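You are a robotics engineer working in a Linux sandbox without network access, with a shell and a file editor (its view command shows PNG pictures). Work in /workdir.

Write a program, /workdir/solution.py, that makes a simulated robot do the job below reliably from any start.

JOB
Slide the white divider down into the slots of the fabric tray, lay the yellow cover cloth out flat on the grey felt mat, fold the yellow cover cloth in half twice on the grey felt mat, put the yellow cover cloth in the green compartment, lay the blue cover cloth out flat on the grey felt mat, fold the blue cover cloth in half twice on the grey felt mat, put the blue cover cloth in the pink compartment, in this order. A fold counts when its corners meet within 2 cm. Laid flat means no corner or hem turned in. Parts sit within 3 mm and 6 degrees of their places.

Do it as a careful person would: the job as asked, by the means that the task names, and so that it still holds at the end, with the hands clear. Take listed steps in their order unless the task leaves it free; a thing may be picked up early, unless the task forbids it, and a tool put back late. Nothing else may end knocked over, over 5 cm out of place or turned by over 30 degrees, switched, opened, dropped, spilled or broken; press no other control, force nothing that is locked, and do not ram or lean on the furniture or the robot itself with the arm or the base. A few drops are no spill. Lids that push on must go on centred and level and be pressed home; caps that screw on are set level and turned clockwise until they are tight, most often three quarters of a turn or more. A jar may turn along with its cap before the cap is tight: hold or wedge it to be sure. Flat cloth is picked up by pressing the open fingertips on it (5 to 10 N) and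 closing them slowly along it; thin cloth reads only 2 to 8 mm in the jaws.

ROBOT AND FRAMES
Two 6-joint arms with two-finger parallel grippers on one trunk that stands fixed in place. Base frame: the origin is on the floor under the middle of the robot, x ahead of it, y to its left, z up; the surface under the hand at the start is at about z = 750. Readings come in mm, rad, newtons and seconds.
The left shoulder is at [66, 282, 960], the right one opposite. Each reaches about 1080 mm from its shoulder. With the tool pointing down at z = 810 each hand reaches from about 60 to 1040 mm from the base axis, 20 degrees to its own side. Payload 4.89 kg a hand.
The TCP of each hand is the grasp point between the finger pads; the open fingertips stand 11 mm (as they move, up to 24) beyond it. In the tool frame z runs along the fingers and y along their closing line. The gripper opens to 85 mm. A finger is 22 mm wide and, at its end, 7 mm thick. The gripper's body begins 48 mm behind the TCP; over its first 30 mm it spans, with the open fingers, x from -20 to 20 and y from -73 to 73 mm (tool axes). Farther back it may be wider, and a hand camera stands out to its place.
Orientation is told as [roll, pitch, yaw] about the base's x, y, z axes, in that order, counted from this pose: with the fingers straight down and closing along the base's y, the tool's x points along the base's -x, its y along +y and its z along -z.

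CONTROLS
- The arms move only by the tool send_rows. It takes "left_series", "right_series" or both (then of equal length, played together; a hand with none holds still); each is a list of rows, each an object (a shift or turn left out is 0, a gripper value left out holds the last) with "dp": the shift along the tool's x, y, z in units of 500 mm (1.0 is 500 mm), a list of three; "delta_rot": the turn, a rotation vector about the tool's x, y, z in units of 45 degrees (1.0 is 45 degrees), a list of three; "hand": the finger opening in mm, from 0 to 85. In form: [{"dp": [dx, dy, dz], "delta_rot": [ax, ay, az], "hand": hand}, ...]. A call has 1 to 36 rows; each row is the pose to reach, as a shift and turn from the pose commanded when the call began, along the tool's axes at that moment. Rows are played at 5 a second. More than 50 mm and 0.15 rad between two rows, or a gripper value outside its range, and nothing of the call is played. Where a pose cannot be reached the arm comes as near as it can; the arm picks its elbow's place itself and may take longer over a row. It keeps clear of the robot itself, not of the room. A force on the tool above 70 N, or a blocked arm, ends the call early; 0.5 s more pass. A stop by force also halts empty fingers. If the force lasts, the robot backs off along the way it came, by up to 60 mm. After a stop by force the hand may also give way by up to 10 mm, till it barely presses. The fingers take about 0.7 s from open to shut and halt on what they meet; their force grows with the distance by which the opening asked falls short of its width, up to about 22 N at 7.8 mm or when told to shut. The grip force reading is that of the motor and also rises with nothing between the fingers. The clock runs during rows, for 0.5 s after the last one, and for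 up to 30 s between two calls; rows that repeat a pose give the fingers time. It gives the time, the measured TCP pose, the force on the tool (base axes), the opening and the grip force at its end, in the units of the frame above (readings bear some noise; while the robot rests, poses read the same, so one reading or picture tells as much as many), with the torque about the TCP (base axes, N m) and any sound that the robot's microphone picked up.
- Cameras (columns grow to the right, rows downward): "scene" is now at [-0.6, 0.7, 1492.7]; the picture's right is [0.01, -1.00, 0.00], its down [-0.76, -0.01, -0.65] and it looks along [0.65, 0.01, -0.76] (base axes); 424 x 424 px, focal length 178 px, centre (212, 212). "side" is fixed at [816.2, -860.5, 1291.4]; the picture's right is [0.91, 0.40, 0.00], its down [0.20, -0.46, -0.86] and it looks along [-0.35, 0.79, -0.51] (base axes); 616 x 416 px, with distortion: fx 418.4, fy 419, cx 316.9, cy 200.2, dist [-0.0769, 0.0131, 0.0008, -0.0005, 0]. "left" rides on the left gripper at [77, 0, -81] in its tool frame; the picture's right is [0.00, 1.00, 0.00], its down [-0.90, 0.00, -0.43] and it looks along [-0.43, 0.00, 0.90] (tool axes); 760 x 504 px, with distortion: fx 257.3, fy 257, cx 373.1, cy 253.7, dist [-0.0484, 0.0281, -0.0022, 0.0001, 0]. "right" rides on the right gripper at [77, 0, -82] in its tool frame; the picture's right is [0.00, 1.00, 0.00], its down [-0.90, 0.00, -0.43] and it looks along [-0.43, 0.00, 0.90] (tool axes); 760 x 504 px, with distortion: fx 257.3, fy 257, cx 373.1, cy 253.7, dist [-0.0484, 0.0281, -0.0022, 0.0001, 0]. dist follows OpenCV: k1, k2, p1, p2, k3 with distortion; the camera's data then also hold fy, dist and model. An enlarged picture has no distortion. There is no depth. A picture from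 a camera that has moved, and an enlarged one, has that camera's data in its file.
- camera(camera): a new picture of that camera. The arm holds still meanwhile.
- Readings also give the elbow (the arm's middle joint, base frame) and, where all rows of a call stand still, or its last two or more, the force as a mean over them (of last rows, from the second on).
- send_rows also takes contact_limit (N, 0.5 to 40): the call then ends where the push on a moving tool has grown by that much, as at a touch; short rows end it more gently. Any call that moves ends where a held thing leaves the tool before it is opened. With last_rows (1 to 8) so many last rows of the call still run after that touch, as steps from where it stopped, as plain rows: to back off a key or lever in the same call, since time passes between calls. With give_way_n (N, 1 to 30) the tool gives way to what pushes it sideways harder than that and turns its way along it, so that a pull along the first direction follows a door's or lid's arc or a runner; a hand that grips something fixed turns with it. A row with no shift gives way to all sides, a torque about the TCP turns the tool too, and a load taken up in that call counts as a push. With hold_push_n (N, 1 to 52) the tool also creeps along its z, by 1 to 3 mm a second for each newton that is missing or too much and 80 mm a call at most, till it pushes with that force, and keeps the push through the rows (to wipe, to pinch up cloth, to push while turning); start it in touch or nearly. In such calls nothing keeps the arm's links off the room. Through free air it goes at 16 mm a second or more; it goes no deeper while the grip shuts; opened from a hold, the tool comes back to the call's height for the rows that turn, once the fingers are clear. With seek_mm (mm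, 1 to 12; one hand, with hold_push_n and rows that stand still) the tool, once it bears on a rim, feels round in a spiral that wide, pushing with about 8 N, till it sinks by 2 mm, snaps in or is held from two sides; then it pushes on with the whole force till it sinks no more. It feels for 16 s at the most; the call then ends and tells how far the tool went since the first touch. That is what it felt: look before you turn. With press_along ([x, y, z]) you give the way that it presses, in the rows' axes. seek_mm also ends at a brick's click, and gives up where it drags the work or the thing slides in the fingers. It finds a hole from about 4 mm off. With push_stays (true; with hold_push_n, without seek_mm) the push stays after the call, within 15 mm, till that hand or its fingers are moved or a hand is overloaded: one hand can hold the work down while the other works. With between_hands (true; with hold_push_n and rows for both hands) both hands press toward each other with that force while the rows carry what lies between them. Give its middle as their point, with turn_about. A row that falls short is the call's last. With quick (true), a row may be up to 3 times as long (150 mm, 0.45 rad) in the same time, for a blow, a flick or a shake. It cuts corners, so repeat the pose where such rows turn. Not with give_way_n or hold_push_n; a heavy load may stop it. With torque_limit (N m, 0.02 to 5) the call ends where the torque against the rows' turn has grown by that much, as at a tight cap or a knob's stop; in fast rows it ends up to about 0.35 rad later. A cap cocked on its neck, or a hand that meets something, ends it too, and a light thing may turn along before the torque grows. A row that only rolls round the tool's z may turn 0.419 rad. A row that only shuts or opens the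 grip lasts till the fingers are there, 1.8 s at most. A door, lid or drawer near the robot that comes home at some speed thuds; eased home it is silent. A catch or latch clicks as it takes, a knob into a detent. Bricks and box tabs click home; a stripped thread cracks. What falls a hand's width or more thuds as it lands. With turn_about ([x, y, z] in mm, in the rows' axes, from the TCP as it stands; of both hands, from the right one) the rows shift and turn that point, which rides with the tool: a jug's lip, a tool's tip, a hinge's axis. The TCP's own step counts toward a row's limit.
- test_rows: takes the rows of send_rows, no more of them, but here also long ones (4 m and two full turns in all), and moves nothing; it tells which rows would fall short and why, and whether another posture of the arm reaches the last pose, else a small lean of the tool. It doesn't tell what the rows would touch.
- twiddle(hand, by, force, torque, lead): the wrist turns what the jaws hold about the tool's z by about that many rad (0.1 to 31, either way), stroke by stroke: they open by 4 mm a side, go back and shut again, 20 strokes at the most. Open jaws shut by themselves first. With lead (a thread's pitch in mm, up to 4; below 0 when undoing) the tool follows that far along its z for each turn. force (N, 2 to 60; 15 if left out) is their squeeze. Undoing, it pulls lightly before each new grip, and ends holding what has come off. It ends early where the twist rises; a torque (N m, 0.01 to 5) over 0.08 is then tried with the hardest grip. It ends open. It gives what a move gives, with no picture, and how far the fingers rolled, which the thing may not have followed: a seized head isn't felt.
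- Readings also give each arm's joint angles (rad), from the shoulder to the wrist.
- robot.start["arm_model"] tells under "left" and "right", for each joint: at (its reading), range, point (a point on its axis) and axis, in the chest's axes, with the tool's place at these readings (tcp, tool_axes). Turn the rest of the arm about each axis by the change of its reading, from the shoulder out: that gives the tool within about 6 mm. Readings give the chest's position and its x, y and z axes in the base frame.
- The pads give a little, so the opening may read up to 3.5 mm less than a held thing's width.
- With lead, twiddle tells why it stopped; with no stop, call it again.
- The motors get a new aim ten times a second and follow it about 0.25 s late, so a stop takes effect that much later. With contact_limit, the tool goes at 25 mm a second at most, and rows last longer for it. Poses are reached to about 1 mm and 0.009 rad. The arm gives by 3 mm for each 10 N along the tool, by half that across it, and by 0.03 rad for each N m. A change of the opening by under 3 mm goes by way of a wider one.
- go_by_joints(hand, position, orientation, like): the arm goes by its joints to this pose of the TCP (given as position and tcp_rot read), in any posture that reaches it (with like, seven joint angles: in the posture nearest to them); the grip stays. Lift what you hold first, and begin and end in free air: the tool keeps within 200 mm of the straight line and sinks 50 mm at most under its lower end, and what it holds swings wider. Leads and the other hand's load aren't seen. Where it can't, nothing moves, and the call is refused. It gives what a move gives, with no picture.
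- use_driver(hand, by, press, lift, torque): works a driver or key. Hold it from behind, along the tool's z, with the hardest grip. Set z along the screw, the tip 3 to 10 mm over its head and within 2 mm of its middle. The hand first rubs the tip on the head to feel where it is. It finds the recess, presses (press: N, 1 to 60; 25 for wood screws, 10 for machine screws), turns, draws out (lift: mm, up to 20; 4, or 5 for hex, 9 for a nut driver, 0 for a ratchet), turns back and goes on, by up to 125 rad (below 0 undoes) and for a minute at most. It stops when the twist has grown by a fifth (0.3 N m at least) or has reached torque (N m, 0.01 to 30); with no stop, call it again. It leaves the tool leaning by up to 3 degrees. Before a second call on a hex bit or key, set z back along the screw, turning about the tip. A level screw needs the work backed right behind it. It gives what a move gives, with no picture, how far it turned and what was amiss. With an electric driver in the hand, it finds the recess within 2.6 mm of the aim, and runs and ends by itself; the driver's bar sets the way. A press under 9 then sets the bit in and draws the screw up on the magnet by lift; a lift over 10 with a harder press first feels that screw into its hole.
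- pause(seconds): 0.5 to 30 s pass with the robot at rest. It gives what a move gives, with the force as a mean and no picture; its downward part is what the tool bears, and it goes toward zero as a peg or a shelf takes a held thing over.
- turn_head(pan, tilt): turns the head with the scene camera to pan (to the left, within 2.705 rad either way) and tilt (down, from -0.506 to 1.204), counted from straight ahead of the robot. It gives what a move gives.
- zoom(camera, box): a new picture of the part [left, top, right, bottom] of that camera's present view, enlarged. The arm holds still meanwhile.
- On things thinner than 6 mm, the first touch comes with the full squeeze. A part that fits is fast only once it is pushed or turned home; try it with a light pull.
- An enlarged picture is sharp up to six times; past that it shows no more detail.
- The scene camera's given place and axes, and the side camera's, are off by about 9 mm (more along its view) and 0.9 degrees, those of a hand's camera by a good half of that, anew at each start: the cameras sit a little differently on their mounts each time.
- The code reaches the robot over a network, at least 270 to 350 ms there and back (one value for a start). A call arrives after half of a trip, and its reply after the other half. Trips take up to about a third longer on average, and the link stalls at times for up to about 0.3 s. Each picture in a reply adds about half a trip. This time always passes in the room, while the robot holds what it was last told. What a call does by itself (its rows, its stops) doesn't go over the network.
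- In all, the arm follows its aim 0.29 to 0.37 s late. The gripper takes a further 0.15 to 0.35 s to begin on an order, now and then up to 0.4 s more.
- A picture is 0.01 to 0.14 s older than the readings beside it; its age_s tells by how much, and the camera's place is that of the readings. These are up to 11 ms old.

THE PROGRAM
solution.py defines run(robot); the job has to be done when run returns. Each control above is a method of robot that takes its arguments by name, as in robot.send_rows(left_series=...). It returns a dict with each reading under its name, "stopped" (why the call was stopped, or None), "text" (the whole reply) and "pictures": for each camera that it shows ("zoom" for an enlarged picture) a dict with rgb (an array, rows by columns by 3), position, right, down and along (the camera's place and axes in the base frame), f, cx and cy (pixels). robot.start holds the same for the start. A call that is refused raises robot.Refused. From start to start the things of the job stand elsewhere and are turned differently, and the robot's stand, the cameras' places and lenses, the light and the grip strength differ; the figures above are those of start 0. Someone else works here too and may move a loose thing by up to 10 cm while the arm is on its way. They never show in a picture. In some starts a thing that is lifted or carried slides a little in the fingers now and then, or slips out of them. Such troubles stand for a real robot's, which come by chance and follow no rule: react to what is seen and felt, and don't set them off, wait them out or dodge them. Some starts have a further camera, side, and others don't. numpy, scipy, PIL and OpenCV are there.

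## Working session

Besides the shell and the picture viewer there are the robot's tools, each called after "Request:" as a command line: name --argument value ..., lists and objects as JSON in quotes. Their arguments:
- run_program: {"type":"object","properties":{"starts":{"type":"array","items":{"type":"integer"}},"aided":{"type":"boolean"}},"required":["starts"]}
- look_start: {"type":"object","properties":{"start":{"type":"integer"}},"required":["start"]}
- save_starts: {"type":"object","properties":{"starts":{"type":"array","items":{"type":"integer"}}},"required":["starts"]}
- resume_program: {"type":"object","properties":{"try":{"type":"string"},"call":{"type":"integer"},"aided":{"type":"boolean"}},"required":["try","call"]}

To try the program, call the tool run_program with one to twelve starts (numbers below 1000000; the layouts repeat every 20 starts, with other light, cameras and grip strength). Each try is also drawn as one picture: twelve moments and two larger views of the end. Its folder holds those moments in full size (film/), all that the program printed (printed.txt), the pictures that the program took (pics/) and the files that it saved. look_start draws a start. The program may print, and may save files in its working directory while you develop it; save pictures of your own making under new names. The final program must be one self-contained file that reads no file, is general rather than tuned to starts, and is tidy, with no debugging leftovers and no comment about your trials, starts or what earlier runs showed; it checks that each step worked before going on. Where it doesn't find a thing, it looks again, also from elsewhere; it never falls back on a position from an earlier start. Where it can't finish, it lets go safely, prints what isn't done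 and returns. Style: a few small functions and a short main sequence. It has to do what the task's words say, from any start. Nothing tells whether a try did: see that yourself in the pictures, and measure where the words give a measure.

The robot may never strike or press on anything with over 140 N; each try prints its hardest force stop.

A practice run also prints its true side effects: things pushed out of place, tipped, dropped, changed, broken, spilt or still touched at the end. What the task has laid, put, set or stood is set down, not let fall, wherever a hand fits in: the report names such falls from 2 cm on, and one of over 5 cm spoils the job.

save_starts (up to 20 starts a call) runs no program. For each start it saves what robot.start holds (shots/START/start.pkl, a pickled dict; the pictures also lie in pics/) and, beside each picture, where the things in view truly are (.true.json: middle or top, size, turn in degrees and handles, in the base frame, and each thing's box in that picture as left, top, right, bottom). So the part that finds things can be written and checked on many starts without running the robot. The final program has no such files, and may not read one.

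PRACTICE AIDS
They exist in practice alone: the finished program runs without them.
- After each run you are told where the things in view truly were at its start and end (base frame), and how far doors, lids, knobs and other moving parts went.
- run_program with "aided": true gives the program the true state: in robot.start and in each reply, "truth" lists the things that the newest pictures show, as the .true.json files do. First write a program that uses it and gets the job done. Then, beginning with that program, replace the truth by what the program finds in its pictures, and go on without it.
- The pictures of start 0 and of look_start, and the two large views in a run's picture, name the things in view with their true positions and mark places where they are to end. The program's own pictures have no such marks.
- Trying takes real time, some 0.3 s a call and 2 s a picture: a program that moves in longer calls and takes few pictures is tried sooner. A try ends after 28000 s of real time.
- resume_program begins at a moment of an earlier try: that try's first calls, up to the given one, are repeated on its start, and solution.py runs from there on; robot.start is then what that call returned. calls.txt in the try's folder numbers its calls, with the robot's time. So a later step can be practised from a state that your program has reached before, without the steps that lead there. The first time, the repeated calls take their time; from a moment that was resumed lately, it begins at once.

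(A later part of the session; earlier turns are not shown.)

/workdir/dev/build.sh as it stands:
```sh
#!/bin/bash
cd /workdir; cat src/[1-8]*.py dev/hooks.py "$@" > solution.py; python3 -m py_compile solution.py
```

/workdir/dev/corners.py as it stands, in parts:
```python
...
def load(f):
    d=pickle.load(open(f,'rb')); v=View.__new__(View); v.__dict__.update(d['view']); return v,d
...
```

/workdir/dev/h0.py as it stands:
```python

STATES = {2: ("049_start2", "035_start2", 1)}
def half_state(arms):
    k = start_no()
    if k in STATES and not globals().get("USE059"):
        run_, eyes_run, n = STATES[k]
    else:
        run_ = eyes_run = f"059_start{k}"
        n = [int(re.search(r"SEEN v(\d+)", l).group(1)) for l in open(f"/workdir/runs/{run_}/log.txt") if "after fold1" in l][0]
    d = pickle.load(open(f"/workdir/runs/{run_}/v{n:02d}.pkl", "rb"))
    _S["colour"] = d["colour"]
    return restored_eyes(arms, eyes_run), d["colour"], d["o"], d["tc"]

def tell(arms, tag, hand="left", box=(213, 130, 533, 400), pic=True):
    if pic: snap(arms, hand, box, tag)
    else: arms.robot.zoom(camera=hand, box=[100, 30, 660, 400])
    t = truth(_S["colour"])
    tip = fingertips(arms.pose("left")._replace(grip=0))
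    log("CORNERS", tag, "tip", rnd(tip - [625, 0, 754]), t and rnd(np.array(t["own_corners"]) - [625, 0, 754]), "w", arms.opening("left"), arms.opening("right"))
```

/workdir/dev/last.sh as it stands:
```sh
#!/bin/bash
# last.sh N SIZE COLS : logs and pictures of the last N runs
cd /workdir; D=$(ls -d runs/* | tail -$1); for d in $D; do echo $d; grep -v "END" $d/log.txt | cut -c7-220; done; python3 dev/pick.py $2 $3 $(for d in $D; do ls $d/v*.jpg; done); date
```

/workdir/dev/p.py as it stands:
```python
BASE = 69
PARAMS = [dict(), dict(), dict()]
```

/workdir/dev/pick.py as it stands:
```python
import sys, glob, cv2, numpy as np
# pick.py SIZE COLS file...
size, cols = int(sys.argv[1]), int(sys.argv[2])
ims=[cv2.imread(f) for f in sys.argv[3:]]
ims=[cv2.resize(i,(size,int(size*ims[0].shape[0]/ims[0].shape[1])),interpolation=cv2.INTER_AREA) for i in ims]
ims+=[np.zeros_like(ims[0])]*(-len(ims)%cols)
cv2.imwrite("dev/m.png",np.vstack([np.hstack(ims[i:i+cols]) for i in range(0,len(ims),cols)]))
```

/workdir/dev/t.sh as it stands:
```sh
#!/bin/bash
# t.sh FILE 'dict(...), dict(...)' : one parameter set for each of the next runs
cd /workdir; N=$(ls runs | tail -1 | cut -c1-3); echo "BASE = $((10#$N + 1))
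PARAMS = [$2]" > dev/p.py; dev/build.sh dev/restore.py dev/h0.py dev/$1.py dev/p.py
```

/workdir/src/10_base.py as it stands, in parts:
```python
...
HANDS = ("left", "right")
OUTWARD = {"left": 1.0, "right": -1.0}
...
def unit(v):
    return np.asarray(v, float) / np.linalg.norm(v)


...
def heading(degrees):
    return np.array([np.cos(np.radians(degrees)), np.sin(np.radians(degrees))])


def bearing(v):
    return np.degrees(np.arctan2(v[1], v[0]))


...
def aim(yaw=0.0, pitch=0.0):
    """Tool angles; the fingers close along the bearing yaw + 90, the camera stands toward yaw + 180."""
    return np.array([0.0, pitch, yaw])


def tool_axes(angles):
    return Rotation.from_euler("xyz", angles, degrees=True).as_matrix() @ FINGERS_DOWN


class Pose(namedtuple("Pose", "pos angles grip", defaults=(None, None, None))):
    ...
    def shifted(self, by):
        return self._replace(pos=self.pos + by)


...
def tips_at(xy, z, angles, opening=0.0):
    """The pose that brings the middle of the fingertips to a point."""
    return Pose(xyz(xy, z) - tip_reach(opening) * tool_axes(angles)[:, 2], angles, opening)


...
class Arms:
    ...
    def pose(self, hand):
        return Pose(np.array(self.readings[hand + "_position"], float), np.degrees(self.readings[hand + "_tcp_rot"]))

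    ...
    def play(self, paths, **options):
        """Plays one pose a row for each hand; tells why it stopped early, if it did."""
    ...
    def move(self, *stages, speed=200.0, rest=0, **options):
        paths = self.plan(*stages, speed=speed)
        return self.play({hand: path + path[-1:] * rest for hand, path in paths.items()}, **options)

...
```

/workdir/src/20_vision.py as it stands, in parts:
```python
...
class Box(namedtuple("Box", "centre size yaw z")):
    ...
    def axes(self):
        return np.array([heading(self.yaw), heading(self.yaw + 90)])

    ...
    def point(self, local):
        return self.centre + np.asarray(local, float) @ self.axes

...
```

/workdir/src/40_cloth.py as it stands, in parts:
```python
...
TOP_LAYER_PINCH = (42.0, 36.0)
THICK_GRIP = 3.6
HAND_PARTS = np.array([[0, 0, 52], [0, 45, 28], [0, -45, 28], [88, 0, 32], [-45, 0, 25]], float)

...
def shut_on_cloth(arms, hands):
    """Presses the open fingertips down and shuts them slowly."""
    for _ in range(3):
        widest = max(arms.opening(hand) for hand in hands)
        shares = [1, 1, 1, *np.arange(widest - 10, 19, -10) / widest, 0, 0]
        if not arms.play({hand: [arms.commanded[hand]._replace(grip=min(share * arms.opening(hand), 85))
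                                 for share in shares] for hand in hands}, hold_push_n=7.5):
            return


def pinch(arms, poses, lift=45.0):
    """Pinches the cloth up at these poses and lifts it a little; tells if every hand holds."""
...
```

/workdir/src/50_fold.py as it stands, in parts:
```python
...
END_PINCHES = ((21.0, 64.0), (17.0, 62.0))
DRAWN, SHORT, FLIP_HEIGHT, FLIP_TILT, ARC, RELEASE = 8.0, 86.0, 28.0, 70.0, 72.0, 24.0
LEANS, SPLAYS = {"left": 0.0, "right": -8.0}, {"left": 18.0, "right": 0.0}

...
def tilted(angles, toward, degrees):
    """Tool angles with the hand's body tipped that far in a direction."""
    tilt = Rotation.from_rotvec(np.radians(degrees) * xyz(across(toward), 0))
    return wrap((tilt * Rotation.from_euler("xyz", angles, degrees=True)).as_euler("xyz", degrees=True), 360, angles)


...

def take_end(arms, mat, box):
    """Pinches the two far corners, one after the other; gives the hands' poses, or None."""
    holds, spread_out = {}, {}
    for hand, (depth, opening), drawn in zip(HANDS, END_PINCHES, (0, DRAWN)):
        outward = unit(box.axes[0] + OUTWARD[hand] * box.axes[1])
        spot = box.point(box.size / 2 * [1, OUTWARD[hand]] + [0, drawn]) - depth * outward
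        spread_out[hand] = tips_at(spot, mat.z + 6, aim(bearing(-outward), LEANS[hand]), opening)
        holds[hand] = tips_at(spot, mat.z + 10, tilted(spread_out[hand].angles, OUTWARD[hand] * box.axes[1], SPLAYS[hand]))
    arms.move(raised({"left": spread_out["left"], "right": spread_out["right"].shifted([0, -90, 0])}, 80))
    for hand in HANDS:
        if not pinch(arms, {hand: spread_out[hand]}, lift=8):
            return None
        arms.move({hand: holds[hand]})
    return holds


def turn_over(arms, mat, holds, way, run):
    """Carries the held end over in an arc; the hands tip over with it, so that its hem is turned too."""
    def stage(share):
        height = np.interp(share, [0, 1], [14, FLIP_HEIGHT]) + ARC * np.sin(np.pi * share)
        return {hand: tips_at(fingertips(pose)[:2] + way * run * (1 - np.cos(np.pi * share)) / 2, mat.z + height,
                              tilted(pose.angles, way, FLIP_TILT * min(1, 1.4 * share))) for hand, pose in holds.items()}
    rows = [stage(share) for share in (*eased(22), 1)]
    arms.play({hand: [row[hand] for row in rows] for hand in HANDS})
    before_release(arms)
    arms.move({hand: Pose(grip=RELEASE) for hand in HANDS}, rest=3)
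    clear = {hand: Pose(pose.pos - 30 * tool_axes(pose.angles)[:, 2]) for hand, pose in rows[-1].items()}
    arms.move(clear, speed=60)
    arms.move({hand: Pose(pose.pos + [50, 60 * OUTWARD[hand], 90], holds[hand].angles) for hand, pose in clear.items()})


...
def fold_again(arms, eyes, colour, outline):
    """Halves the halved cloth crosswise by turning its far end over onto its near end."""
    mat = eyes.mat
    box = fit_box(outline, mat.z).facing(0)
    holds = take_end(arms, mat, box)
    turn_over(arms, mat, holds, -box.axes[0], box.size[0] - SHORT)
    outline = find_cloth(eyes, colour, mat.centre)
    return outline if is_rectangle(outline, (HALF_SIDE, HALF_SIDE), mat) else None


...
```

```bash
cd /workdir; dev/last.sh 2 300 5
```

```text
runs/069_start2
#0 PARAMS {}
#0 HALF [[-137,12,14],[-137,10,4],[140,11,4],[138,14,3]]
#6 PINCH fold2 True l[750,1]y-135o64 w2.7 g21
#12 PINCH fold2 True r[754,-105]y135o62 w2.5 g21
#14 CORNERS pinched tip [124,1,6] [[-131,15,14],[-132,12,4],[121,4,25],[124,7,23]] w 2.7 2.5
#15 !! the left forearm leant on something, up to 56 N | hardest press of base, trunk or arm so far: 56 N | stops so far: 1 | s w=2.4,2.5
#16 CORNERS laid tip [-52,0,79] [[-132,14,14],[-132,12,4],[-72,2,83],[-67,6,85]] w 2.4 2.5
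#17 !! hardest press of base, trunk or arm so far: 56 N | stops so far: 1 w=24.6,24.3
#18 !! hardest press of base, trunk or arm so far: 56 N | stops so far: 1 w=24.6,24.3
#19 !! hardest press of base, trunk or arm so far: 56 N | stops so far: 1 w=24.6,24.3
#20 !! hardest press of base, trunk or arm so far: 56 N | stops so far: 1 w=24.6,85.3
#21 SEEN v1 yellow after fold2 A=0.25 box[147,130] around[158,141] short[12,0,6,6] dent-13 | open 0.26 top 794 SPREAD 126 flat121 [[-47,-2,19],[-47,-3,9],[73,-15,44],[22,20,30]]
#21 RESULT fold2 False
runs/070_start10
#0 PARAMS {}
#0 HALF [[139,14,6],[-135,14,7],[-134,8,7],[141,13,6]]
#7 PINCH fold2 True l[751,1]y-135o64 w3.8 g8
#14 PINCH fold2 True r[756,-107]y135o62 w2.2 g8
#16 CORNERS pinched tip [127,0,8] [[137,14,16],[-127,14,7],[-127,9,7],[135,12,15]] w 3.8 2.2
#17 !! the left forearm leant on something, up to 56 N | hardest press of base, trunk or arm so far: 45 N | stops so far: 1 | s w=3.8,2.2
#18 CORNERS laid tip [-60,0,74] [[-65,14,88],[-128,14,6],[-127,9,5],[-63,12,85]] w 3.8 2.2
#19 !! hardest press of base, trunk or arm so far: 45 N | stops so far: 1 w=24.1,23.8
#20 !! hardest press of base, trunk or arm so far: 45 N | stops so far: 1 w=24.1,23.8
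#21 !! hardest press of base, trunk or arm so far: 45 N | stops so far: 1 w=24.1,23.8
#22 !! hardest press of base, trunk or arm so far: 45 N | stops so far: 1 w=24.1,85.0
#23 SEEN v1 yellow after fold2 A=0.24 box[146,126] around[151,129] short[5,5,9,1] dent-8 | open 0.24 top 782 SPREAD 114 flat113 [[12,13,23],[-41,5,10],[-40,0,10],[70,-17,22]]
#23 RESULT fold2 True
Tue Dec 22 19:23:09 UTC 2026
```

View /workdir/dev/m.png

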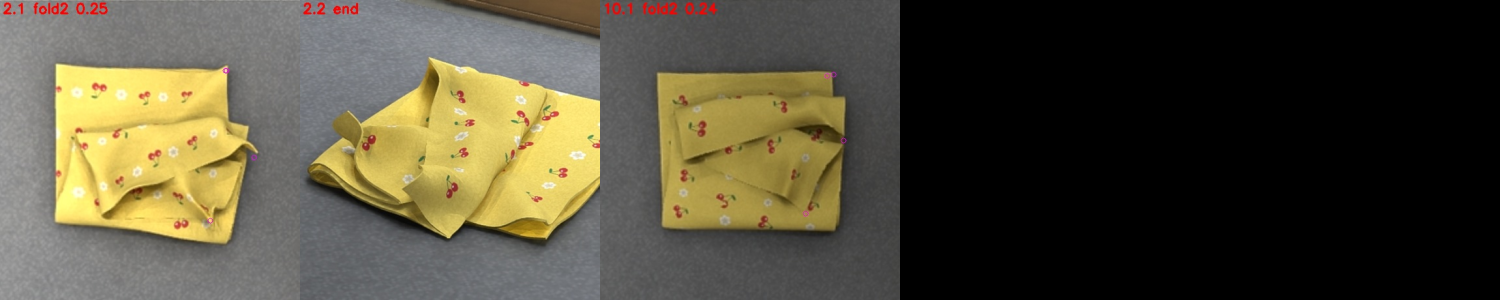

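```bash
cd /workdir; python3 - <<'EOF'
import pickle, glob
d = pickle.load(open(glob.glob('shots/0/start.pkl')[0],'rb'))
for h in ('left','right'):
    m = d['arm_model'][h]
    print(h, {k:v for k,v in m.items() if k!='joints'} if isinstance(m,dict) else '')
    for j in (m['joints'] if isinstance(m,dict) and 'joints' in m else m): print(j)
print([k for k in d])
EOF
ls runs/069_start2/film; grep -n "forearm" runs/069_start2/calls.txt | cut -c1-600; python3 dev/pick.py 500 3 $(ls runs/069_start2/film/* | tail -4 | head -3)
```

```text
left {'at': [-0.04049, 0.12514, 0.0, 1.60291, 1.72823, 1.57045, -0.04032], 'range': [[-2.96706, 2.96706], [-1.65806, 1.95477], [0.0, 0.0], [0.03491, 2.86234], [-1.15192, 4.76475], [-2.96706, 2.96706], [-3.05433, 3.05433]], 'point': [[60.0, 420.0, 0.0], [65.6, 282.1, 0.0], [65.6, 282.1, 0.0], [113.3, 415.1, 421.7], [500.1, 430.8, 360.3], [505.3, 303.9, 360.3], [605.2, 307.9, 260.3]], 'axis': [[0.0, 0.0, -1.0], [-0.0404, 0.9992, 0.0], [0.0, 0.0, 0.0], [-0.0404, 0.9992, 0.0], [0.0404, -0.9992, 0.0], [0.9992, 0.0404, 0.0002], [-0.0002, 0.0003, 1.0]], 'slides': [False, False, False, False, False, False, False], 'tcp': [605.2, 307.9, 118.2], 'tool_axes': [[-1.0, -0.0002, -0.0002], [-0.0002, 1.0, -0.0003], [0.0002, -0.0003, -1.0]]}
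at
range
point
axis
slides
tcp
tool_axes
right {'at': [0.09442, 0.09477, 0.0, 1.64515, 1.74009, 1.5708, 0.09442], 'range': [[-2.96706, 2.96706], [-1.65806, 1.95477], [0.0, 0.0], [0.03491, 2.86234], [-1.15192, 4.76475], [-2.96706, 2.96706], [-3.05433, 3.05433]], 'point': [[60.0, -420.0, 0.0], [47.0, -282.6, 0.0], [47.0, -282.6, 0.0], [99.4, -409.2, 423.1], [484.1, -372.8, 357.1], [472.1, -246.4, 357.1], [571.7, -237.0, 257.1]], 'axis': [[0.0, 0.0, 1.0], [-0.0942, 0.9956, 0.0], [0.0, 0.0, 0.0], [-0.0942, 0.9956, 0.0], [0.0942, -0.9956, 0.0], [-0.9956, -0.0942, -0.0001], [0.0001, 0.0, -1.0]], 'slides': [False, False, False, False, False, False, False], 'tcp': [571.7, -237.0, 115.1], 'tool_axes': [[-1.0, 0.0, -0.0001], [0.0, 1.0, 0.0], [0.0001, 0.0, -1.0]]}
at
range
point
axis
slides
tcp
tool_axes
['stopped', 'text', 'time', 'left_position', 'left_tcp_rot', 'left_contact_force', 'left_torque', 'left_grip_width', 'left_grasp_force', 'left_joint angles', 'left_elbow', 'right_position', 'right_tcp_rot', 'right_contact_force', 'right_torque', 'right_grip_width', 'right_grasp_force', 'right_joint angles', 'right_elbow', 'chest position', 'chest axes', 'head pan, tilt', 'pictures', 'arm_model']
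00_354s.png
01_354s.png
02_373s.png
03_373s.png
04_373s.png
05_394s.png
06_394s.png
07_417s.png
08_417s.png
09_417s.png
10_418s.png
11_418s.png
```

View /workdir/runs/069_start2/film.png

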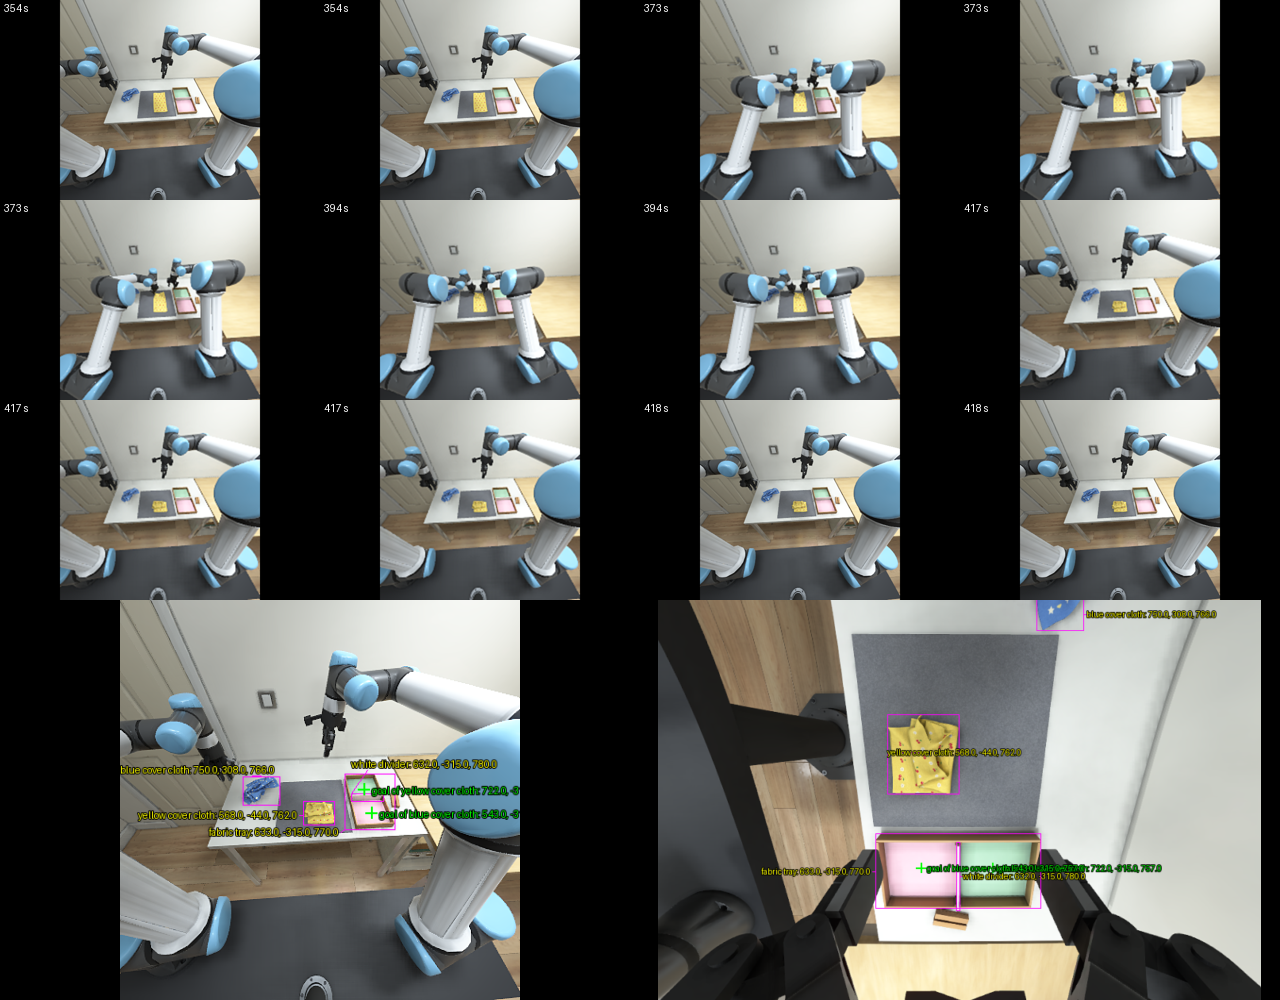

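```bash
cd /workdir; sed -n 14,18p runs/069_start2/calls.txt | cut -c1-300; grep -n "leant" -r runs/069_start2 --include=*.txt | cut -c1-300 | head -3; cat src/[1-8]*.py > dev/lib.py; cat > dev/ik.py <<'EOF'
import pickle, sys
sys.path.insert(0, '/workdir/dev')
from lib import *
M = pickle.load(open('/workdir/shots/0/start.pkl','rb'))['arm_model']
def fk(h, q):
    m = M[h]; P = np.array(m['point'] + [m['tcp']], float); A = np.array(m['axis'], float); R = np.array(m['tool_axes'], float).T
    for i in range(7):
        if i == 2: continue
        r = Rotation.from_rotvec(unit(A[i]) * (q[i] - m['at'][i])).as_matrix()
        P[i+1:] = (P[i+1:] - P[i]) @ r.T + P[i]; A[i+1:] = A[i+1:] @ r.T; R = r @ R
    return P + [0, 0, 960], R, A
def ik(h, pose, q0=None):
    q0 = np.array(M[h]['at'] if q0 is None else q0)
    def f(q):
        P, R, _ = fk(h, q)
        return np.r_[(P[-1] - pose.pos) / 200, Rotation.from_matrix(R @ tool_axes(pose.angles).T).as_rotvec(), 1e-4 * (q - q0)]
    return least_squares(f, q0).x
def show(h, poses):
    q = None
    for p in poses: q = ik(h, p, q)
    P, R, A = fk(h, q)
    print(h[0], np.round(q, 2), 'elbow', P[3].round(), 'w1', P[4].round(), 'w2', P[5].round(), 'wc', (P[7] - 242 * R[:, 2]).round(), 'tcp', P[7].round())
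def flip_poses(h, xy, z, lean, splay, tilt):
    a = tilted(aim(-135 * OUTWARD[h], lean), OUTWARD[h] * heading(90), splay)
    return [tips_at(xy, z, aim(-45 * OUTWARD[h] * k)) for k in (1, 2)] + [tips_at(xy, z, tilted(a, heading(180), t)) for t in np.linspace(0, tilt, 5)]
if __name__ == '__main__':
    print('067 end'); show('left', flip_poses('left', (520, 1), 782, 0, 0, 65)); show('right', flip_poses('right', (525, -113), 782, -15, 12, 65))
    print('069 stop'); show('left', flip_poses('left', (573, 0), 833, 0, 18, 70)); show('right', flip_poses('right', (577, -105), 833, -8, 0, 70))
    print('wish'); show('left', flip_poses('left', (560, 0), 782, 0, 0, 65)); show('left', flip_poses('left', (560, 0), 782, 0, -10, 70)); show('right', flip_poses('right', (560, -113), 782, -15, 12, 65))
EOF
python3 dev/ik.py; python3 - <<'EOF'
import cv2
im = cv2.imread('/workdir/start0/pics/000_side.png'); cv2.imwrite('/workdir/dev/m.png', cv2.resize(im, None, fx=1.5, fy=1.5))
EOF
```

```text
14 30.3 s camera
15 32.3 s send_rows
16 32.7 s camera
17 37.1 s send_rows
18 37.5 s camera
runs/069_start2/log.txt:6:  400 #15 !! the left forearm leant on something, up to 56 N | hardest press of base, trunk or arm so far: 56 N | stops so far: 1 | s w=2.4,2.5
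067 end
l [ 0.8   0.97 -0.    2.05  4.    2.28 -1.94] elbow [ 298.  163. 1201.] w1 [331. 129. 811.] w2 [240.  41. 812.] wc [279.   1. 895.] tcp [498.   1. 792.]
r [ 0.25  0.88 -0.    2.45  4.31  1.38 -2.27] elbow [ 376. -333. 1230.] w1 [ 304. -351.  845.] w2 [ 273. -228.  845.] wc [ 327. -214.  928.] tcp [ 507. -122.  795.]
069 stop
l [ 0.57  0.93  0.    2.11  4.27  1.8  -2.16] elbow [ 342.  229. 1215.] w1 [376. 207. 825.] w2 [307. 100. 825.] wc [335.  82. 920.] tcp [551.   7. 841.]
r [ 0.46  0.82 -0.    2.27  4.19  1.89 -2.16] elbow [ 335. -275. 1250.] w1 [ 354. -265.  859.] w2 [ 298. -151.  859.] wc [ 338. -131.  948.] tcp [ 555. -107.  843.]
wish
l [ 0.74  0.98  0.    1.99  3.97  2.23 -1.99] elbow [ 315.  176. 1196.] w1 [365. 130. 810.] w2 [279.  36. 810.] wc [319.  -0. 895.] tcp [538.  -0. 792.]
l [ 0.82  1.05 -0.    1.86  3.9   2.49 -1.93] elbow [ 308.  146. 1170.] w1 [368.  81. 788.] w2 [276.  -6. 788.] wc [314. -46. 872.] tcp [538.  -4. 790.]
r [ 0.22  0.87 -0.    2.38  4.22  1.36 -2.28] elbow [ 374. -341. 1235.] w1 [ 335. -350.  845.] w2 [ 307. -227.  845.] wc [ 362. -214.  928.] tcp [ 542. -122.  795.]
```

View /workdir/dev/m.png

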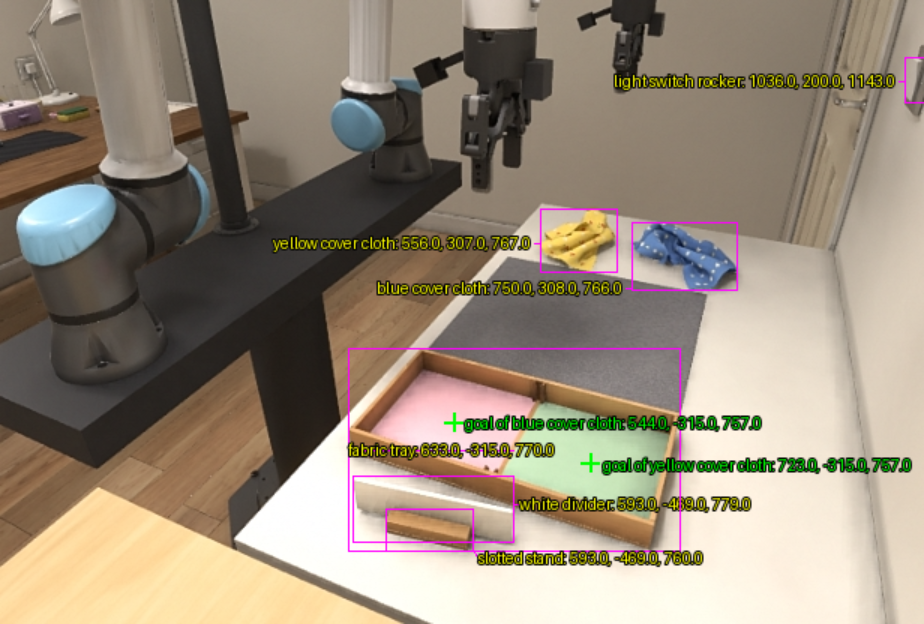

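```bash
cd /workdir; cat > dev/ik2.py <<'EOF'
from ik import *
for lean, turn in ((45, 80), (45, 75), (55, 85), (35, 70)):
    print(lean, turn)
    for h, y in (('left', 0), ('right', -110)):
        a = aim(45 * OUTWARD[h], lean)
        show(h, [tips_at((750, y), 765, a)])
        show(h, [tips_at((750, y), 765, a)] + [tips_at((750 - 190 * t, y), 778, tilted(a, heading(180), turn * t)) for t in np.linspace(0, 1, 5)])
    print(np.round(tilted(a, heading(180), turn)))
EOF
cd dev; python3 ik2.py; cd ..
python3 - <<'EOF'
s = open('src/50_fold.py').read()
a = s.index('def take_end'); b = s.index('def turn_over')
s = s[:a] + '''def take_end(arms, mat, box):
    """Pinches the two far corners with the hands leaning outward; gives the hands' poses, or None."""
    holds = {}
    for hand, (depth, opening) in zip(HANDS, END_PINCHES):
        outward = unit(box.axes[0] + OUTWARD[hand] * box.axes[1])
        spot = box.point(box.size / 2 * [1, OUTWARD[hand]]) - (depth + 11 * np.cos(np.radians(END_LEAN))) * outward
        holds[hand] = tips_at(spot, mat.z + 5 + 11 * np.sin(np.radians(END_LEAN)), aim(bearing(outward), END_LEAN), opening)
    arms.move({hand: pose.shifted([0, 90 * OUTWARD[hand], 120]) for hand, pose in holds.items()})
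    return holds if pinch(arms, holds, lift=12) else None


''' + s[b:]
s = s.replace('LEANS, SPLAYS = {"left": 0.0, "right": -8.0}, {"left": 18.0, "right": 0.0}', 'END_LEAN = 45.0')
s = s.replace("8.0, 86.0, 28.0, 70.0, 72.0, 24.0", "8.0, 86.0, 26.0, 75.0, 70.0, 24.0").replace("[14, FLIP_HEIGHT]", "[24, FLIP_HEIGHT]")
s = s.replace("min(1, 1.4 * share)", "min(1, 1.2 * share)")
open('src/50_fold.py', 'w').write(s)
s = open('src/40_cloth.py').read()
s = s.replace('''                                 for share in shares] for hand in hands}, hold_push_n=7.5):''', '''                                 for share in shares] for hand in hands}, hold_push_n=7.5, **PRESS):''').replace("THICK_GRIP = 3.6", "THICK_GRIP = 3.6\nPRESS = {}")
open('src/40_cloth.py', 'w').write(s)
EOF
dev/t.sh h3 'dict(PICS=1, END_PINCHES=((18,62),(14,60)), PRESS=dict(press_along=[0.707,0,0.707]))'; python3 -c "
import sys; sys.path.insert(0,'dev')
from lib import *
print(tool_axes(aim(45,45)).T@[0,0,-1])"
```

```text
45 80
l [0.18 1.21 0.   0.64 1.33 0.95 0.8 ] elbow [ 450.  342. 1110.] w1 [ 821.  274. 1003.] w2 [ 798.  149. 1003.] wc [883. 133. 953.] tcp [762.  12. 782.]
l [ 0.4   0.81 -0.    2.2   3.9   1.34  0.9 ] elbow [ 341.  294. 1253.] w1 [389. 275. 864.] w2 [339. 158. 864.] wc [398. 133. 942.] tcp [545.  12. 793.]
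r [0.05 1.11 0.   0.82 1.34 1.02 0.67] elbow [ 441. -393. 1148.] w1 [ 807. -374. 1009.] w2 [ 800. -247. 1009.] wc [ 883. -243.  953.] tcp [ 762. -122.  782.]
r [0.12 0.79 0.   2.39 4.   1.14 0.71] elbow [ 358. -376. 1260.] w1 [ 346. -377.  868.] w2 [ 330. -251.  868.] wc [ 398. -243.  942.] tcp [ 545. -122.  793.]
[ 49. -22. -33.]
45 75
l [0.18 1.21 0.   0.64 1.33 0.95 0.8 ] elbow [ 450.  342. 1110.] w1 [ 821.  274. 1003.] w2 [ 798.  149. 1003.] wc [883. 133. 953.] tcp [762.  12. 782.]
l [ 0.38  0.76 -0.    2.2   3.77  1.31  0.92] elbow [ 329.  304. 1268.] w1 [396. 277. 883.] w2 [349. 159. 883.] wc [413. 133. 955.] tcp [547.  12. 794.]
r [0.05 1.11 0.   0.82 1.34 1.02 0.67] elbow [ 441. -393. 1148.] w1 [ 807. -374. 1009.] w2 [ 800. -247. 1009.] wc [ 883. -243.  953.] tcp [ 762. -122.  782.]
r [0.12 0.72 0.   2.38 3.84 1.13 0.72] elbow [ 337. -380. 1279.] w1 [ 354. -378.  888.] w2 [ 339. -252.  888.] wc [ 413. -243.  955.] tcp [ 547. -122.  794.]
[ 46. -17. -32.]
55 85
l [0.15 1.34 0.   0.42 1.06 0.85 0.66] elbow [ 468.  350. 1057.] w1 [848. 291. 982.] w2 [829. 166. 982.] wc [904. 154. 918.] tcp [764.  14. 779.]
l [0.33 0.79 0.   2.2  3.82 1.18 0.79] elbow [ 343.  315. 1259.] w1 [398. 296. 871.] w2 [357. 176. 871.] wc [421. 154. 945.] tcp [547.  14. 793.]
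r [ 0.03  1.23 -0.    0.63  1.09  0.93  0.54] elbow [ 461. -403. 1100.] w1 [ 836. -393.  988.] w2 [ 833. -266.  988.] wc [ 904. -264.  918.] tcp [ 764. -124.  779.]
r [ 0.06  0.75 -0.    2.38  3.85  0.99  0.58] elbow [ 349. -396. 1271.] w1 [ 354. -395.  879.] w2 [ 347. -269.  879.] wc [ 421. -264.  945.] tcp [ 547. -124.  793.]
[ 48. -19. -25.]
35 70
l [0.22 1.12 0.   0.78 1.54 1.07 0.91] elbow [ 432.  331. 1146.] w1 [ 794.  252. 1018.] w2 [ 767.  128. 1018.] wc [858. 108. 983.] tcp [760.  10. 785.]
l [ 0.46  0.77 -0.    2.18  3.8   1.48  1.01] elbow [ 323.  283. 1265.] w1 [388. 251. 879.] w2 [332. 137. 879.] wc [392. 108. 954.] tcp [545.  10. 794.]
r [ 0.08  1.02 -0.    0.97  1.56  1.12  0.77] elbow [ 420. -382. 1182.] w1 [ 778. -352. 1024.] w2 [ 767. -226. 1024.] wc [ 858. -218.  983.] tcp [ 760. -120.  785.]
r [ 0.19  0.74 -0.    2.38  3.93  1.29  0.83] elbow [ 340. -358. 1273.] w1 [ 349. -356.  881.] w2 [ 324. -231.  881.] wc [ 392. -218.  954.] tcp [ 545. -120.  794.]
[ 45. -20. -38.]
[-7.07106781e-01 -5.55111512e-17  7.07106781e-01]
```

```bash
cd /workdir; dev/t.sh h3 'dict(PICS=1, END_PINCHES=((18,62),(14,60)), PRESS=dict(press_along=[-0.707,0,0.707]))'
```

```text
(no output)
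```

Request:
resume_program --try "049_start2" --call 133 --aided true

```text
start 2: the program ran to its end; ended at 396 s after 16 calls; force stops 0; side effects: none; picture: runs/071_start2/film.png
truly, at the start (base frame, mm): white divider middle [615.0, -475.0, 779.0], turned -13.0 degrees; yellow cover cloth middle [556.0, 307.0, 767.0], its own corners [[517.0, 301.0, 752.0], [540.0, 397.0, 751.0], [505.0, 247.0, 774.0], [600.0, 181.0, 751.0]], 27% lying open; grey felt mat top [625.0, -15.0, 754.0], turned -90.0 degrees; green compartment top [723.0, -315.0, 757.0], turned -90.0 degrees; blue cover cloth middle [750.0, 308.0, 766.0], its own corners [[645.0, 335.0, 751.0], [712.0, 268.0, 751.0], [785.0, 182.0, 751.0], [804.0, 389.0, 751.0]], 35% lying open; pink compartment top [544.0, -315.0, 757.0], turned -90.0 degrees; fabric tray middle [633.0, -315.0, 770.0], turned -90.0 degrees; slotted stand middle [615.0, -475.0, 760.0], turned -103.0 degrees; light switch rocker middle [1036.0, 200.0, 1143.0], turned to 7.0 degrees (shut -7.0, open 7.0)
truly, at the end (base frame, mm): white divider middle [632.0, -315.0, 780.0], turned -90.0 degrees; yellow cover cloth middle [574.0, -53.0, 759.0], its own corners [[491.0, 10.0, 770.0], [490.0, 9.0, 760.0], [529.0, 2.0, 762.0], [528.0, 12.0, 766.0]], 28% lying open; grey felt mat top [625.0, -15.0, 754.0], turned -90.0 degrees; green compartment top [722.0, -315.0, 757.0], turned -90.0 degrees; blue cover cloth middle [750.0, 308.0, 766.0], its own corners [[645.0, 335.0, 751.0], [712.0, 268.0, 751.0], [785.0, 182.0, 751.0], [804.0, 389.0, 751.0]], 35% lying open; pink compartment top [543.0, -315.0, 757.0], turned -90.0 degrees; fabric tray middle [633.0, -315.0, 770.0], turned -90.0 degrees
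truly, parts that move: light switch rocker turns from -7 (shut) to 7 (open) degrees: 7 at the start, 7 to 7 on the way, 7 at the end
```

```bash
cd /workdir; dev/last.sh 1 320 4
```

```text
runs/071_start2
#0 HALF [[-137,12,14],[-137,10,4],[140,11,4],[138,14,3]]
#7 PINCH fold2 True l[755,6]y45o62 w2.5 g21 r[759,-117]y-45o60 w2.6 g21
#8 CORNERS pinched tip [117,-6,16] [[-137,12,14],[-137,10,5],[126,3,19],[130,7,12]] w 2.5 2.6
#10 CORNERS laid tip [-69,-4,22] [[-133,11,15],[-135,10,6],[-70,5,32],[-61,9,34]] w 2.5 2.6
#15 SEEN v3 yellow after fold2 A=0.27 box[153,138] around[156,141] short[2,3,0,2] dent-5 | open 0.28 top 780 SPREAD 40 flat40 [[-18,2,20],[-20,1,10],[20,-6,12],[18,4,16]]
#15 RESULT fold2 False
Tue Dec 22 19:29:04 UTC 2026
```

View /workdir/dev/m.png

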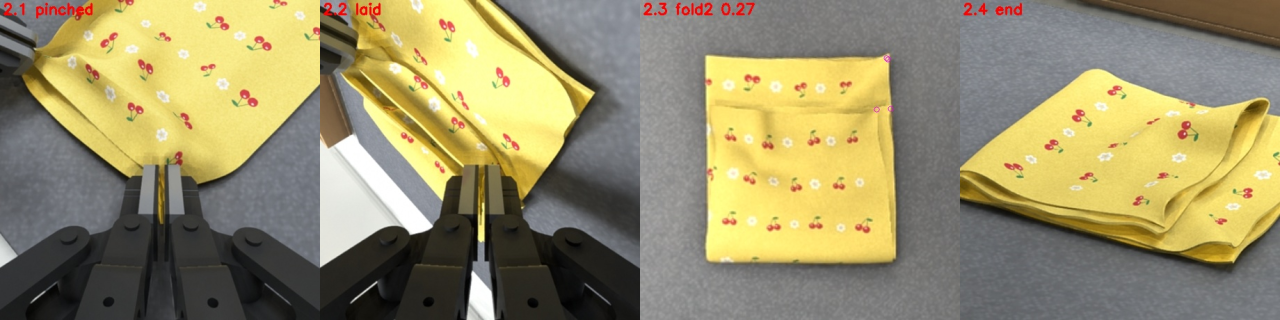

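```bash
cd /workdir; sed -i 's/END_PINCHES = .*/END_PINCHES = ((18.0, 62.0), (14.0, 60.0))/; s/8.0, 86.0, 26.0/8.0, 50.0, 26.0/' src/50_fold.py; python3 - <<'EOF'
s = open('/workdir/src/40_cloth.py').read()
s = s.replace('''        if not arms.play({hand: [arms.commanded[hand]._replace(grip=min(share * arms.opening(hand), 85))
                                 for share in shares] for hand in hands}, hold_push_n=7.5, **PRESS):''', '''        rows = {hand: [arms.commanded[hand]._replace(grip=min(share * arms.opening(hand), 85)) for share in shares]
                for hand in hands}
        down = -tool_axes(arms.commanded[next(iter(hands))].angles)[2]
        if not arms.play(rows, hold_push_n=7.5, press_along=down.tolist()):''').replace("PRESS = {}\n", "")
open('/workdir/src/40_cloth.py', 'w').write(s)
EOF
dev/t.sh h3 'dict(), dict(), dict(), dict(), dict()'
```

```text
(no output)
```

Request:
resume_program --try "049_start2" --call 133 --aided true

```text
start 2: the program ran to its end; ended at 396 s after 16 calls; force stops 0; side effects: none; picture: runs/072_start2/film.png
truly, at the start (base frame, mm): white divider middle [615.0, -475.0, 779.0], turned -13.0 degrees; yellow cover cloth middle [556.0, 307.0, 767.0], its own corners [[517.0, 301.0, 752.0], [540.0, 397.0, 751.0], [505.0, 247.0, 774.0], [600.0, 181.0, 751.0]], 27% lying open; grey felt mat top [625.0, -15.0, 754.0], turned -90.0 degrees; green compartment top [723.0, -315.0, 757.0], turned -90.0 degrees; blue cover cloth middle [750.0, 308.0, 766.0], its own corners [[645.0, 335.0, 751.0], [712.0, 268.0, 751.0], [785.0, 182.0, 751.0], [804.0, 389.0, 751.0]], 35% lying open; pink compartment top [544.0, -315.0, 757.0], turned -90.0 degrees; fabric tray middle [633.0, -315.0, 770.0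], turned -90.0 degrees; slotted stand middle [615.0, -475.0, 760.0], turned -103.0 degrees; light switch rocker middle [1036.0, 200.0, 1143.0], turned to 7.0 degrees (shut -7.0, open 7.0)
truly, at the end (base frame, mm): white divider middle [632.0, -315.0, 780.0], turned -90.0 degrees; yellow cover cloth middle [552.0, -51.0, 759.0], its own corners [[498.0, 18.0, 761.0], [497.0, 15.0, 755.0], [483.0, 5.0, 757.0], [480.0, 15.0, 764.0]], 27% lying open; grey felt mat top [625.0, -15.0, 754.0], turned -90.0 degrees; green compartment top [722.0, -315.0, 757.0], turned -90.0 degrees; blue cover cloth middle [750.0, 308.0, 766.0], its own corners [[645.0, 335.0, 751.0], [712.0, 268.0, 751.0], [785.0, 182.0, 751.0], [804.0, 389.0, 751.0]], 35% lying open; pink compartment top [543.0, -315.0, 757.0], turned -90.0 degrees; fabric tray middle [633.0, -315.0, 770.0], turned -90.0 degrees
truly, parts that move: light switch rocker turns from -7 (shut) to 7 (open) degrees: 7 at the start, 7 to 7 on the way, 7 at the end
```

Request:
resume_program --try "059_start10" --call 93 --aided true

```text
start 10: the program ran to its end; ended at 263 s after 9 calls; force stops 0; side effects: cherry cloth is still touched; picture: runs/073_start10/film.png
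truly, at the start (base frame, mm): white divider middle [629.0, -497.0, 779.0], turned 21.0 degrees; yellow cover cloth middle [556.0, 307.0, 767.0], its own corners [[517.0, 301.0, 752.0], [540.0, 397.0, 751.0], [505.0, 247.0, 774.0], [600.0, 181.0, 751.0]], 27% lying open; grey felt mat top [625.0, -15.0, 754.0], turned -90.0 degrees; green compartment top [723.0, -315.0, 757.0], turned -90.0 degrees; blue cover cloth middle [750.0, 308.0, 766.0], its own corners [[645.0, 335.0, 751.0], [712.0, 268.0, 751.0], [785.0, 182.0, 751.0], [804.0, 389.0, 751.0]], 35% lying open; pink compartment top [544.0, -315.0, 757.0], turned -90.0 degrees; fabric tray middle [633.0, -315.0, 770.0], turned -90.0 degrees; slotted stand middle [629.0, -497.0, 760.0], turned -69.0 degrees; light switch rocker middle [1036.0, 200.0, 1143.0], turned to 7.0 degrees (shut -7.0, open 7.0)
truly, at the end (base frame, mm): white divider middle [629.0, -497.0, 779.0], turned 21.0 degrees; yellow cover cloth middle [630.0, -49.0, 759.0], its own corners [[759.0, 10.0, 779.0], [499.0, 19.0, 761.0], [499.0, 14.0, 760.0], [763.0, 11.0, 768.0]], 47% lying open; grey felt mat top [625.0, -15.0, 754.0], turned -90.0 degrees; green compartment top [723.0, -315.0, 757.0], turned -90.0 degrees; blue cover cloth middle [750.0, 308.0, 766.0], its own corners [[645.0, 335.0, 751.0], [712.0, 268.0, 751.0], [785.0, 182.0, 751.0], [804.0, 389.0, 751.0]], 35% lying open; pink compartment top [544.0, -315.0, 757.0], turned -90.0 degrees; fabric tray middle [633.0, -315.0, 770.0], turned -90.0 degrees; slotted stand middle [629.0, -497.0, 760.0], turned -69.0 degrees
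truly, parts that move: light switch rocker turns from -7 (shut) to 7 (open) degrees: 7 at the start, 7 to 7 on the way, 7 at the end
```

Request:
resume_program --try "059_start9" --call 110 --aided true

```text
start 9: the program ran to its end; ended at 323 s after 15 calls; force stops 0; side effects: none; picture: runs/074_start9/film.png
truly, at the start (base frame, mm): white divider middle [547.0, -490.0, 779.0], turned 24.0 degrees; yellow cover cloth middle [556.0, 307.0, 767.0], its own corners [[517.0, 301.0, 752.0], [540.0, 397.0, 751.0], [505.0, 247.0, 774.0], [600.0, 181.0, 751.0]], 27% lying open; grey felt mat top [625.0, -15.0, 754.0], turned -90.0 degrees; green compartment top [723.0, -315.0, 757.0], turned -90.0 degrees; blue cover cloth middle [750.0, 308.0, 766.0], its own corners [[645.0, 335.0, 751.0], [712.0, 268.0, 751.0], [785.0, 182.0, 751.0], [804.0, 389.0, 751.0]], 35% lying open; pink compartment top [544.0, -315.0, 757.0], turned -90.0 degrees; fabric tray middle [633.0, -315.0, 770.0], turned -90.0 degrees
truly, at the end (base frame, mm): white divider middle [547.0, -490.0, 779.0], turned 24.0 degrees; yellow cover cloth middle [556.0, 307.0, 767.0], its own corners [[517.0, 301.0, 752.0], [540.0, 397.0, 751.0], [505.0, 246.0, 773.0], [600.0, 181.0, 751.0]], 27% lying open; grey felt mat top [625.0, -15.0, 754.0], turned -90.0 degrees; green compartment top [723.0, -315.0, 757.0], turned -90.0 degrees; blue cover cloth middle [562.0, -56.0, 761.0], its own corners [[642.0, -85.0, 756.0], [489.0, 10.0, 763.0], [490.0, 13.0, 762.0], [488.0, 7.0, 758.0]], 26% lying open; pink compartment top [544.0, -315.0, 757.0], turned -90.0 degrees; fabric tray middle [633.0, -315.0, 770.0], turned -90.0 degrees
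truly, parts that move: light switch rocker turns from -7 (shut) to 7 (open) degrees: 7 at the start, 7 to 7 on the way, 7 at the end
```

```bash
cd /workdir; dev/last.sh 3 300 5
```

```text
runs/072_start2
#0 PARAMS {}
#0 HALF [[-137,12,14],[-137,10,4],[140,11,4],[138,14,3]]
#7 PINCH fold2 True l[755,6]y45o62 w2.9 g21 r[759,-117]y-45o60 w2.5 g21
#8 CORNERS pinched tip [118,-6,16] [[-129,18,13],[-131,14,6],[128,4,18],[131,8,8]] w 2.9 2.5
#10 CORNERS laid tip [-105,-5,23] [[-124,15,17],[-126,15,8],[-105,5,34],[-95,9,34]] w 2.9 2.5
#15 SEEN v1 yellow after fold2 A=0.26 box[143,138] around[146,142] short[3,4,2,3] dent-4 | open 0.27 top 776 SPREAD 20 flat20 [[8,5,11],[8,2,5],[-6,-8,7],[-10,2,14]]
#15 RESULT fold2 True
runs/073_start10
#0 PARAMS {}
#0 HALF [[139,14,6],[-135,14,7],[-134,8,7],[141,13,6]]
#7 !! stopped in row 3 (right hand): the held thing left the tool; the commanded pose is now the measured one w=2.7,0.0
#8 PINCH fold2 False l[756,6]y45o62 w2.7 g25 r[760,-119]y-45o60 w0.0 g20
#9 CORNERS pinched tip [119,-5,19] [[134,10,25],[-126,19,7],[-126,14,6],[138,12,14]] w 2.7 0.0
#9 EXC Traceback (most recent call last):
 "solution.py", line 1135, in run
(Logged(robot))
^^^^^^^^^^^^^^^
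 "solution.py", line 1288, in run
ld_again(arms, eyes, colour, outline)
~~~~~~~~^^^^^^^^^^^^^^^^^^^^^^^^^^^^^
 "solution.py", line 1163, in w
= fn(*a, **k)
 "solution.py", line 1029, in fold_again
rn_over(arms, mat, holds, -box.axes[0], box.size[0] - SHORT)
~~~~~~~^^^^^^^^^^^^^^^^^^^^^^^^^^^^^^^^^^^^^^^^^^^^^^^^^^^^^
 "solution.py", line 1011, in turn_over
ws = [stage(share) for share in (*eased(22), 1)]
      ~~~~~^^^^^^^
 "solution.py", line 1010, in stage
lted(pose.angles, way, FLIP_TILT * min(1, 1.2 * share))) for hand, pose in holds.items()}
                                                                           ^^^^^^^^^^^
uteError: 'NoneType' object has no attribute 'items'

runs/074_start9
#0 PARAMS {}
#0 HALF [[138,9,1],[135,8,14],[-140,14,5],[-140,8,2]]
#7 PINCH fold2 True l[755,7]y46o62 w1.7 g24 r[760,-118]y-44o60 w2.6 g24
#8 CORNERS pinched tip [118,-7,15] [[130,4,7],[129,4,13],[-139,14,5],[-140,8,3]] w 1.7 2.6
#10 CORNERS laid tip [-108,-3,24] [[16,-85,3],[-102,8,34],[-135,13,8],[-137,7,4]] w 1.5 2.6
#15 SEEN v1 blue after fold2 A=0.26 box[142,141] around[157,144] short[5,3,0,14] dent-12 | open 0.26 top 788 SPREAD 181 flat181 [[115,-71,6],[-38,24,13],[-37,27,12],[-39,21,8]]
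#15 RESULT fold2 False
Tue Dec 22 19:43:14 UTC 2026ls: cannot access 'runs/073_start10/v*.jpg': No such file or directory
```

View /workdir/dev/m.png

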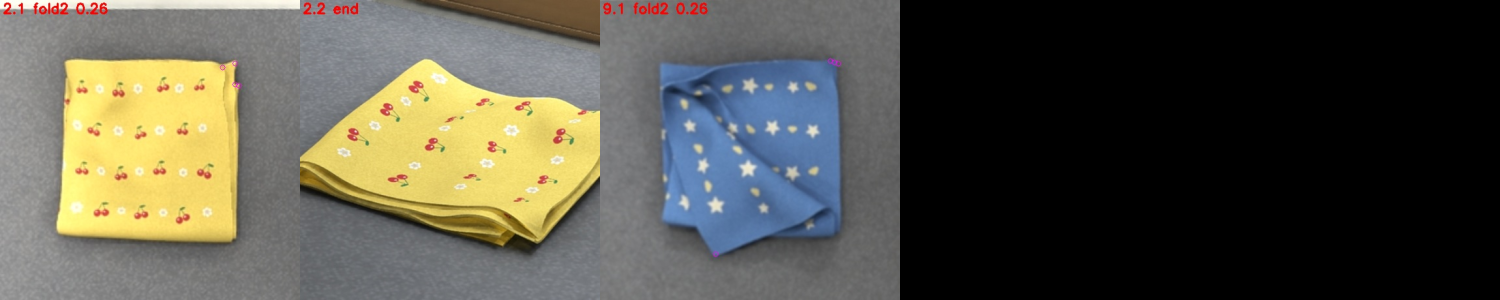

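```bash
cd /workdir; sed -i 's/END_PINCHES = .*/END_PINCHES = ((26.0, 72.0), (24.0, 68.0))/; s/8.0, 86.0, 26.0/8.0, 50.0, 26.0/; s/8.0, 50.0, 26.0/8.0, 74.0, 26.0/' src/50_fold.py; sed -i 's/^    turn_over(arms, mat, holds, -box.axes\[0\], box.size\[0\] - SHORT)/    if holds is None:\n        return None\n&/' src/50_fold.py;  dev/t.sh h3 'dict(), dict(), dict(), dict(), dict()'
```

```text
(no output)
```

Request:
resume_program --try "059_start9" --call 110 --aided true

```text
start 9: the program ran to its end; ended at 326 s after 14 calls; force stops 0; side effects: none; picture: runs/075_start9/film.png
truly, at the start (base frame, mm): white divider middle [547.0, -490.0, 779.0], turned 24.0 degrees; yellow cover cloth middle [556.0, 307.0, 767.0], its own corners [[517.0, 301.0, 752.0], [540.0, 397.0, 751.0], [505.0, 247.0, 774.0], [600.0, 181.0, 751.0]], 27% lying open; grey felt mat top [625.0, -15.0, 754.0], turned -90.0 degrees; green compartment top [723.0, -315.0, 757.0], turned -90.0 degrees; blue cover cloth middle [750.0, 308.0, 766.0], its own corners [[645.0, 335.0, 751.0], [712.0, 268.0, 751.0], [785.0, 182.0, 751.0], [804.0, 389.0, 751.0]], 35% lying open; pink compartment top [544.0, -315.0, 757.0], turned -90.0 degrees; fabric tray middle [633.0, -315.0, 770.0], turned -90.0 degrees
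truly, at the end (base frame, mm): white divider middle [547.0, -490.0, 779.0], turned 24.0 degrees; yellow cover cloth middle [556.0, 307.0, 767.0], its own corners [[517.0, 301.0, 752.0], [540.0, 397.0, 751.0], [505.0, 246.0, 773.0], [600.0, 181.0, 751.0]], 27% lying open; grey felt mat top [625.0, -15.0, 754.0], turned -90.0 degrees; green compartment top [723.0, -315.0, 757.0], turned -90.0 degrees; blue cover cloth middle [561.0, -56.0, 761.0], its own corners [[503.0, -14.0, 767.0], [493.0, 4.0, 768.0], [497.0, 18.0, 760.0], [493.0, 11.0, 756.0]], 26% lying open; pink compartment top [544.0, -315.0, 757.0], turned -90.0 degrees; fabric tray middle [633.0, -315.0, 770.0], turned -90.0 degrees
truly, parts that move: light switch rocker turns from -7 (shut) to 7 (open) degrees: 7 at the start, 7 to 7 on the way, 7 at the end
```

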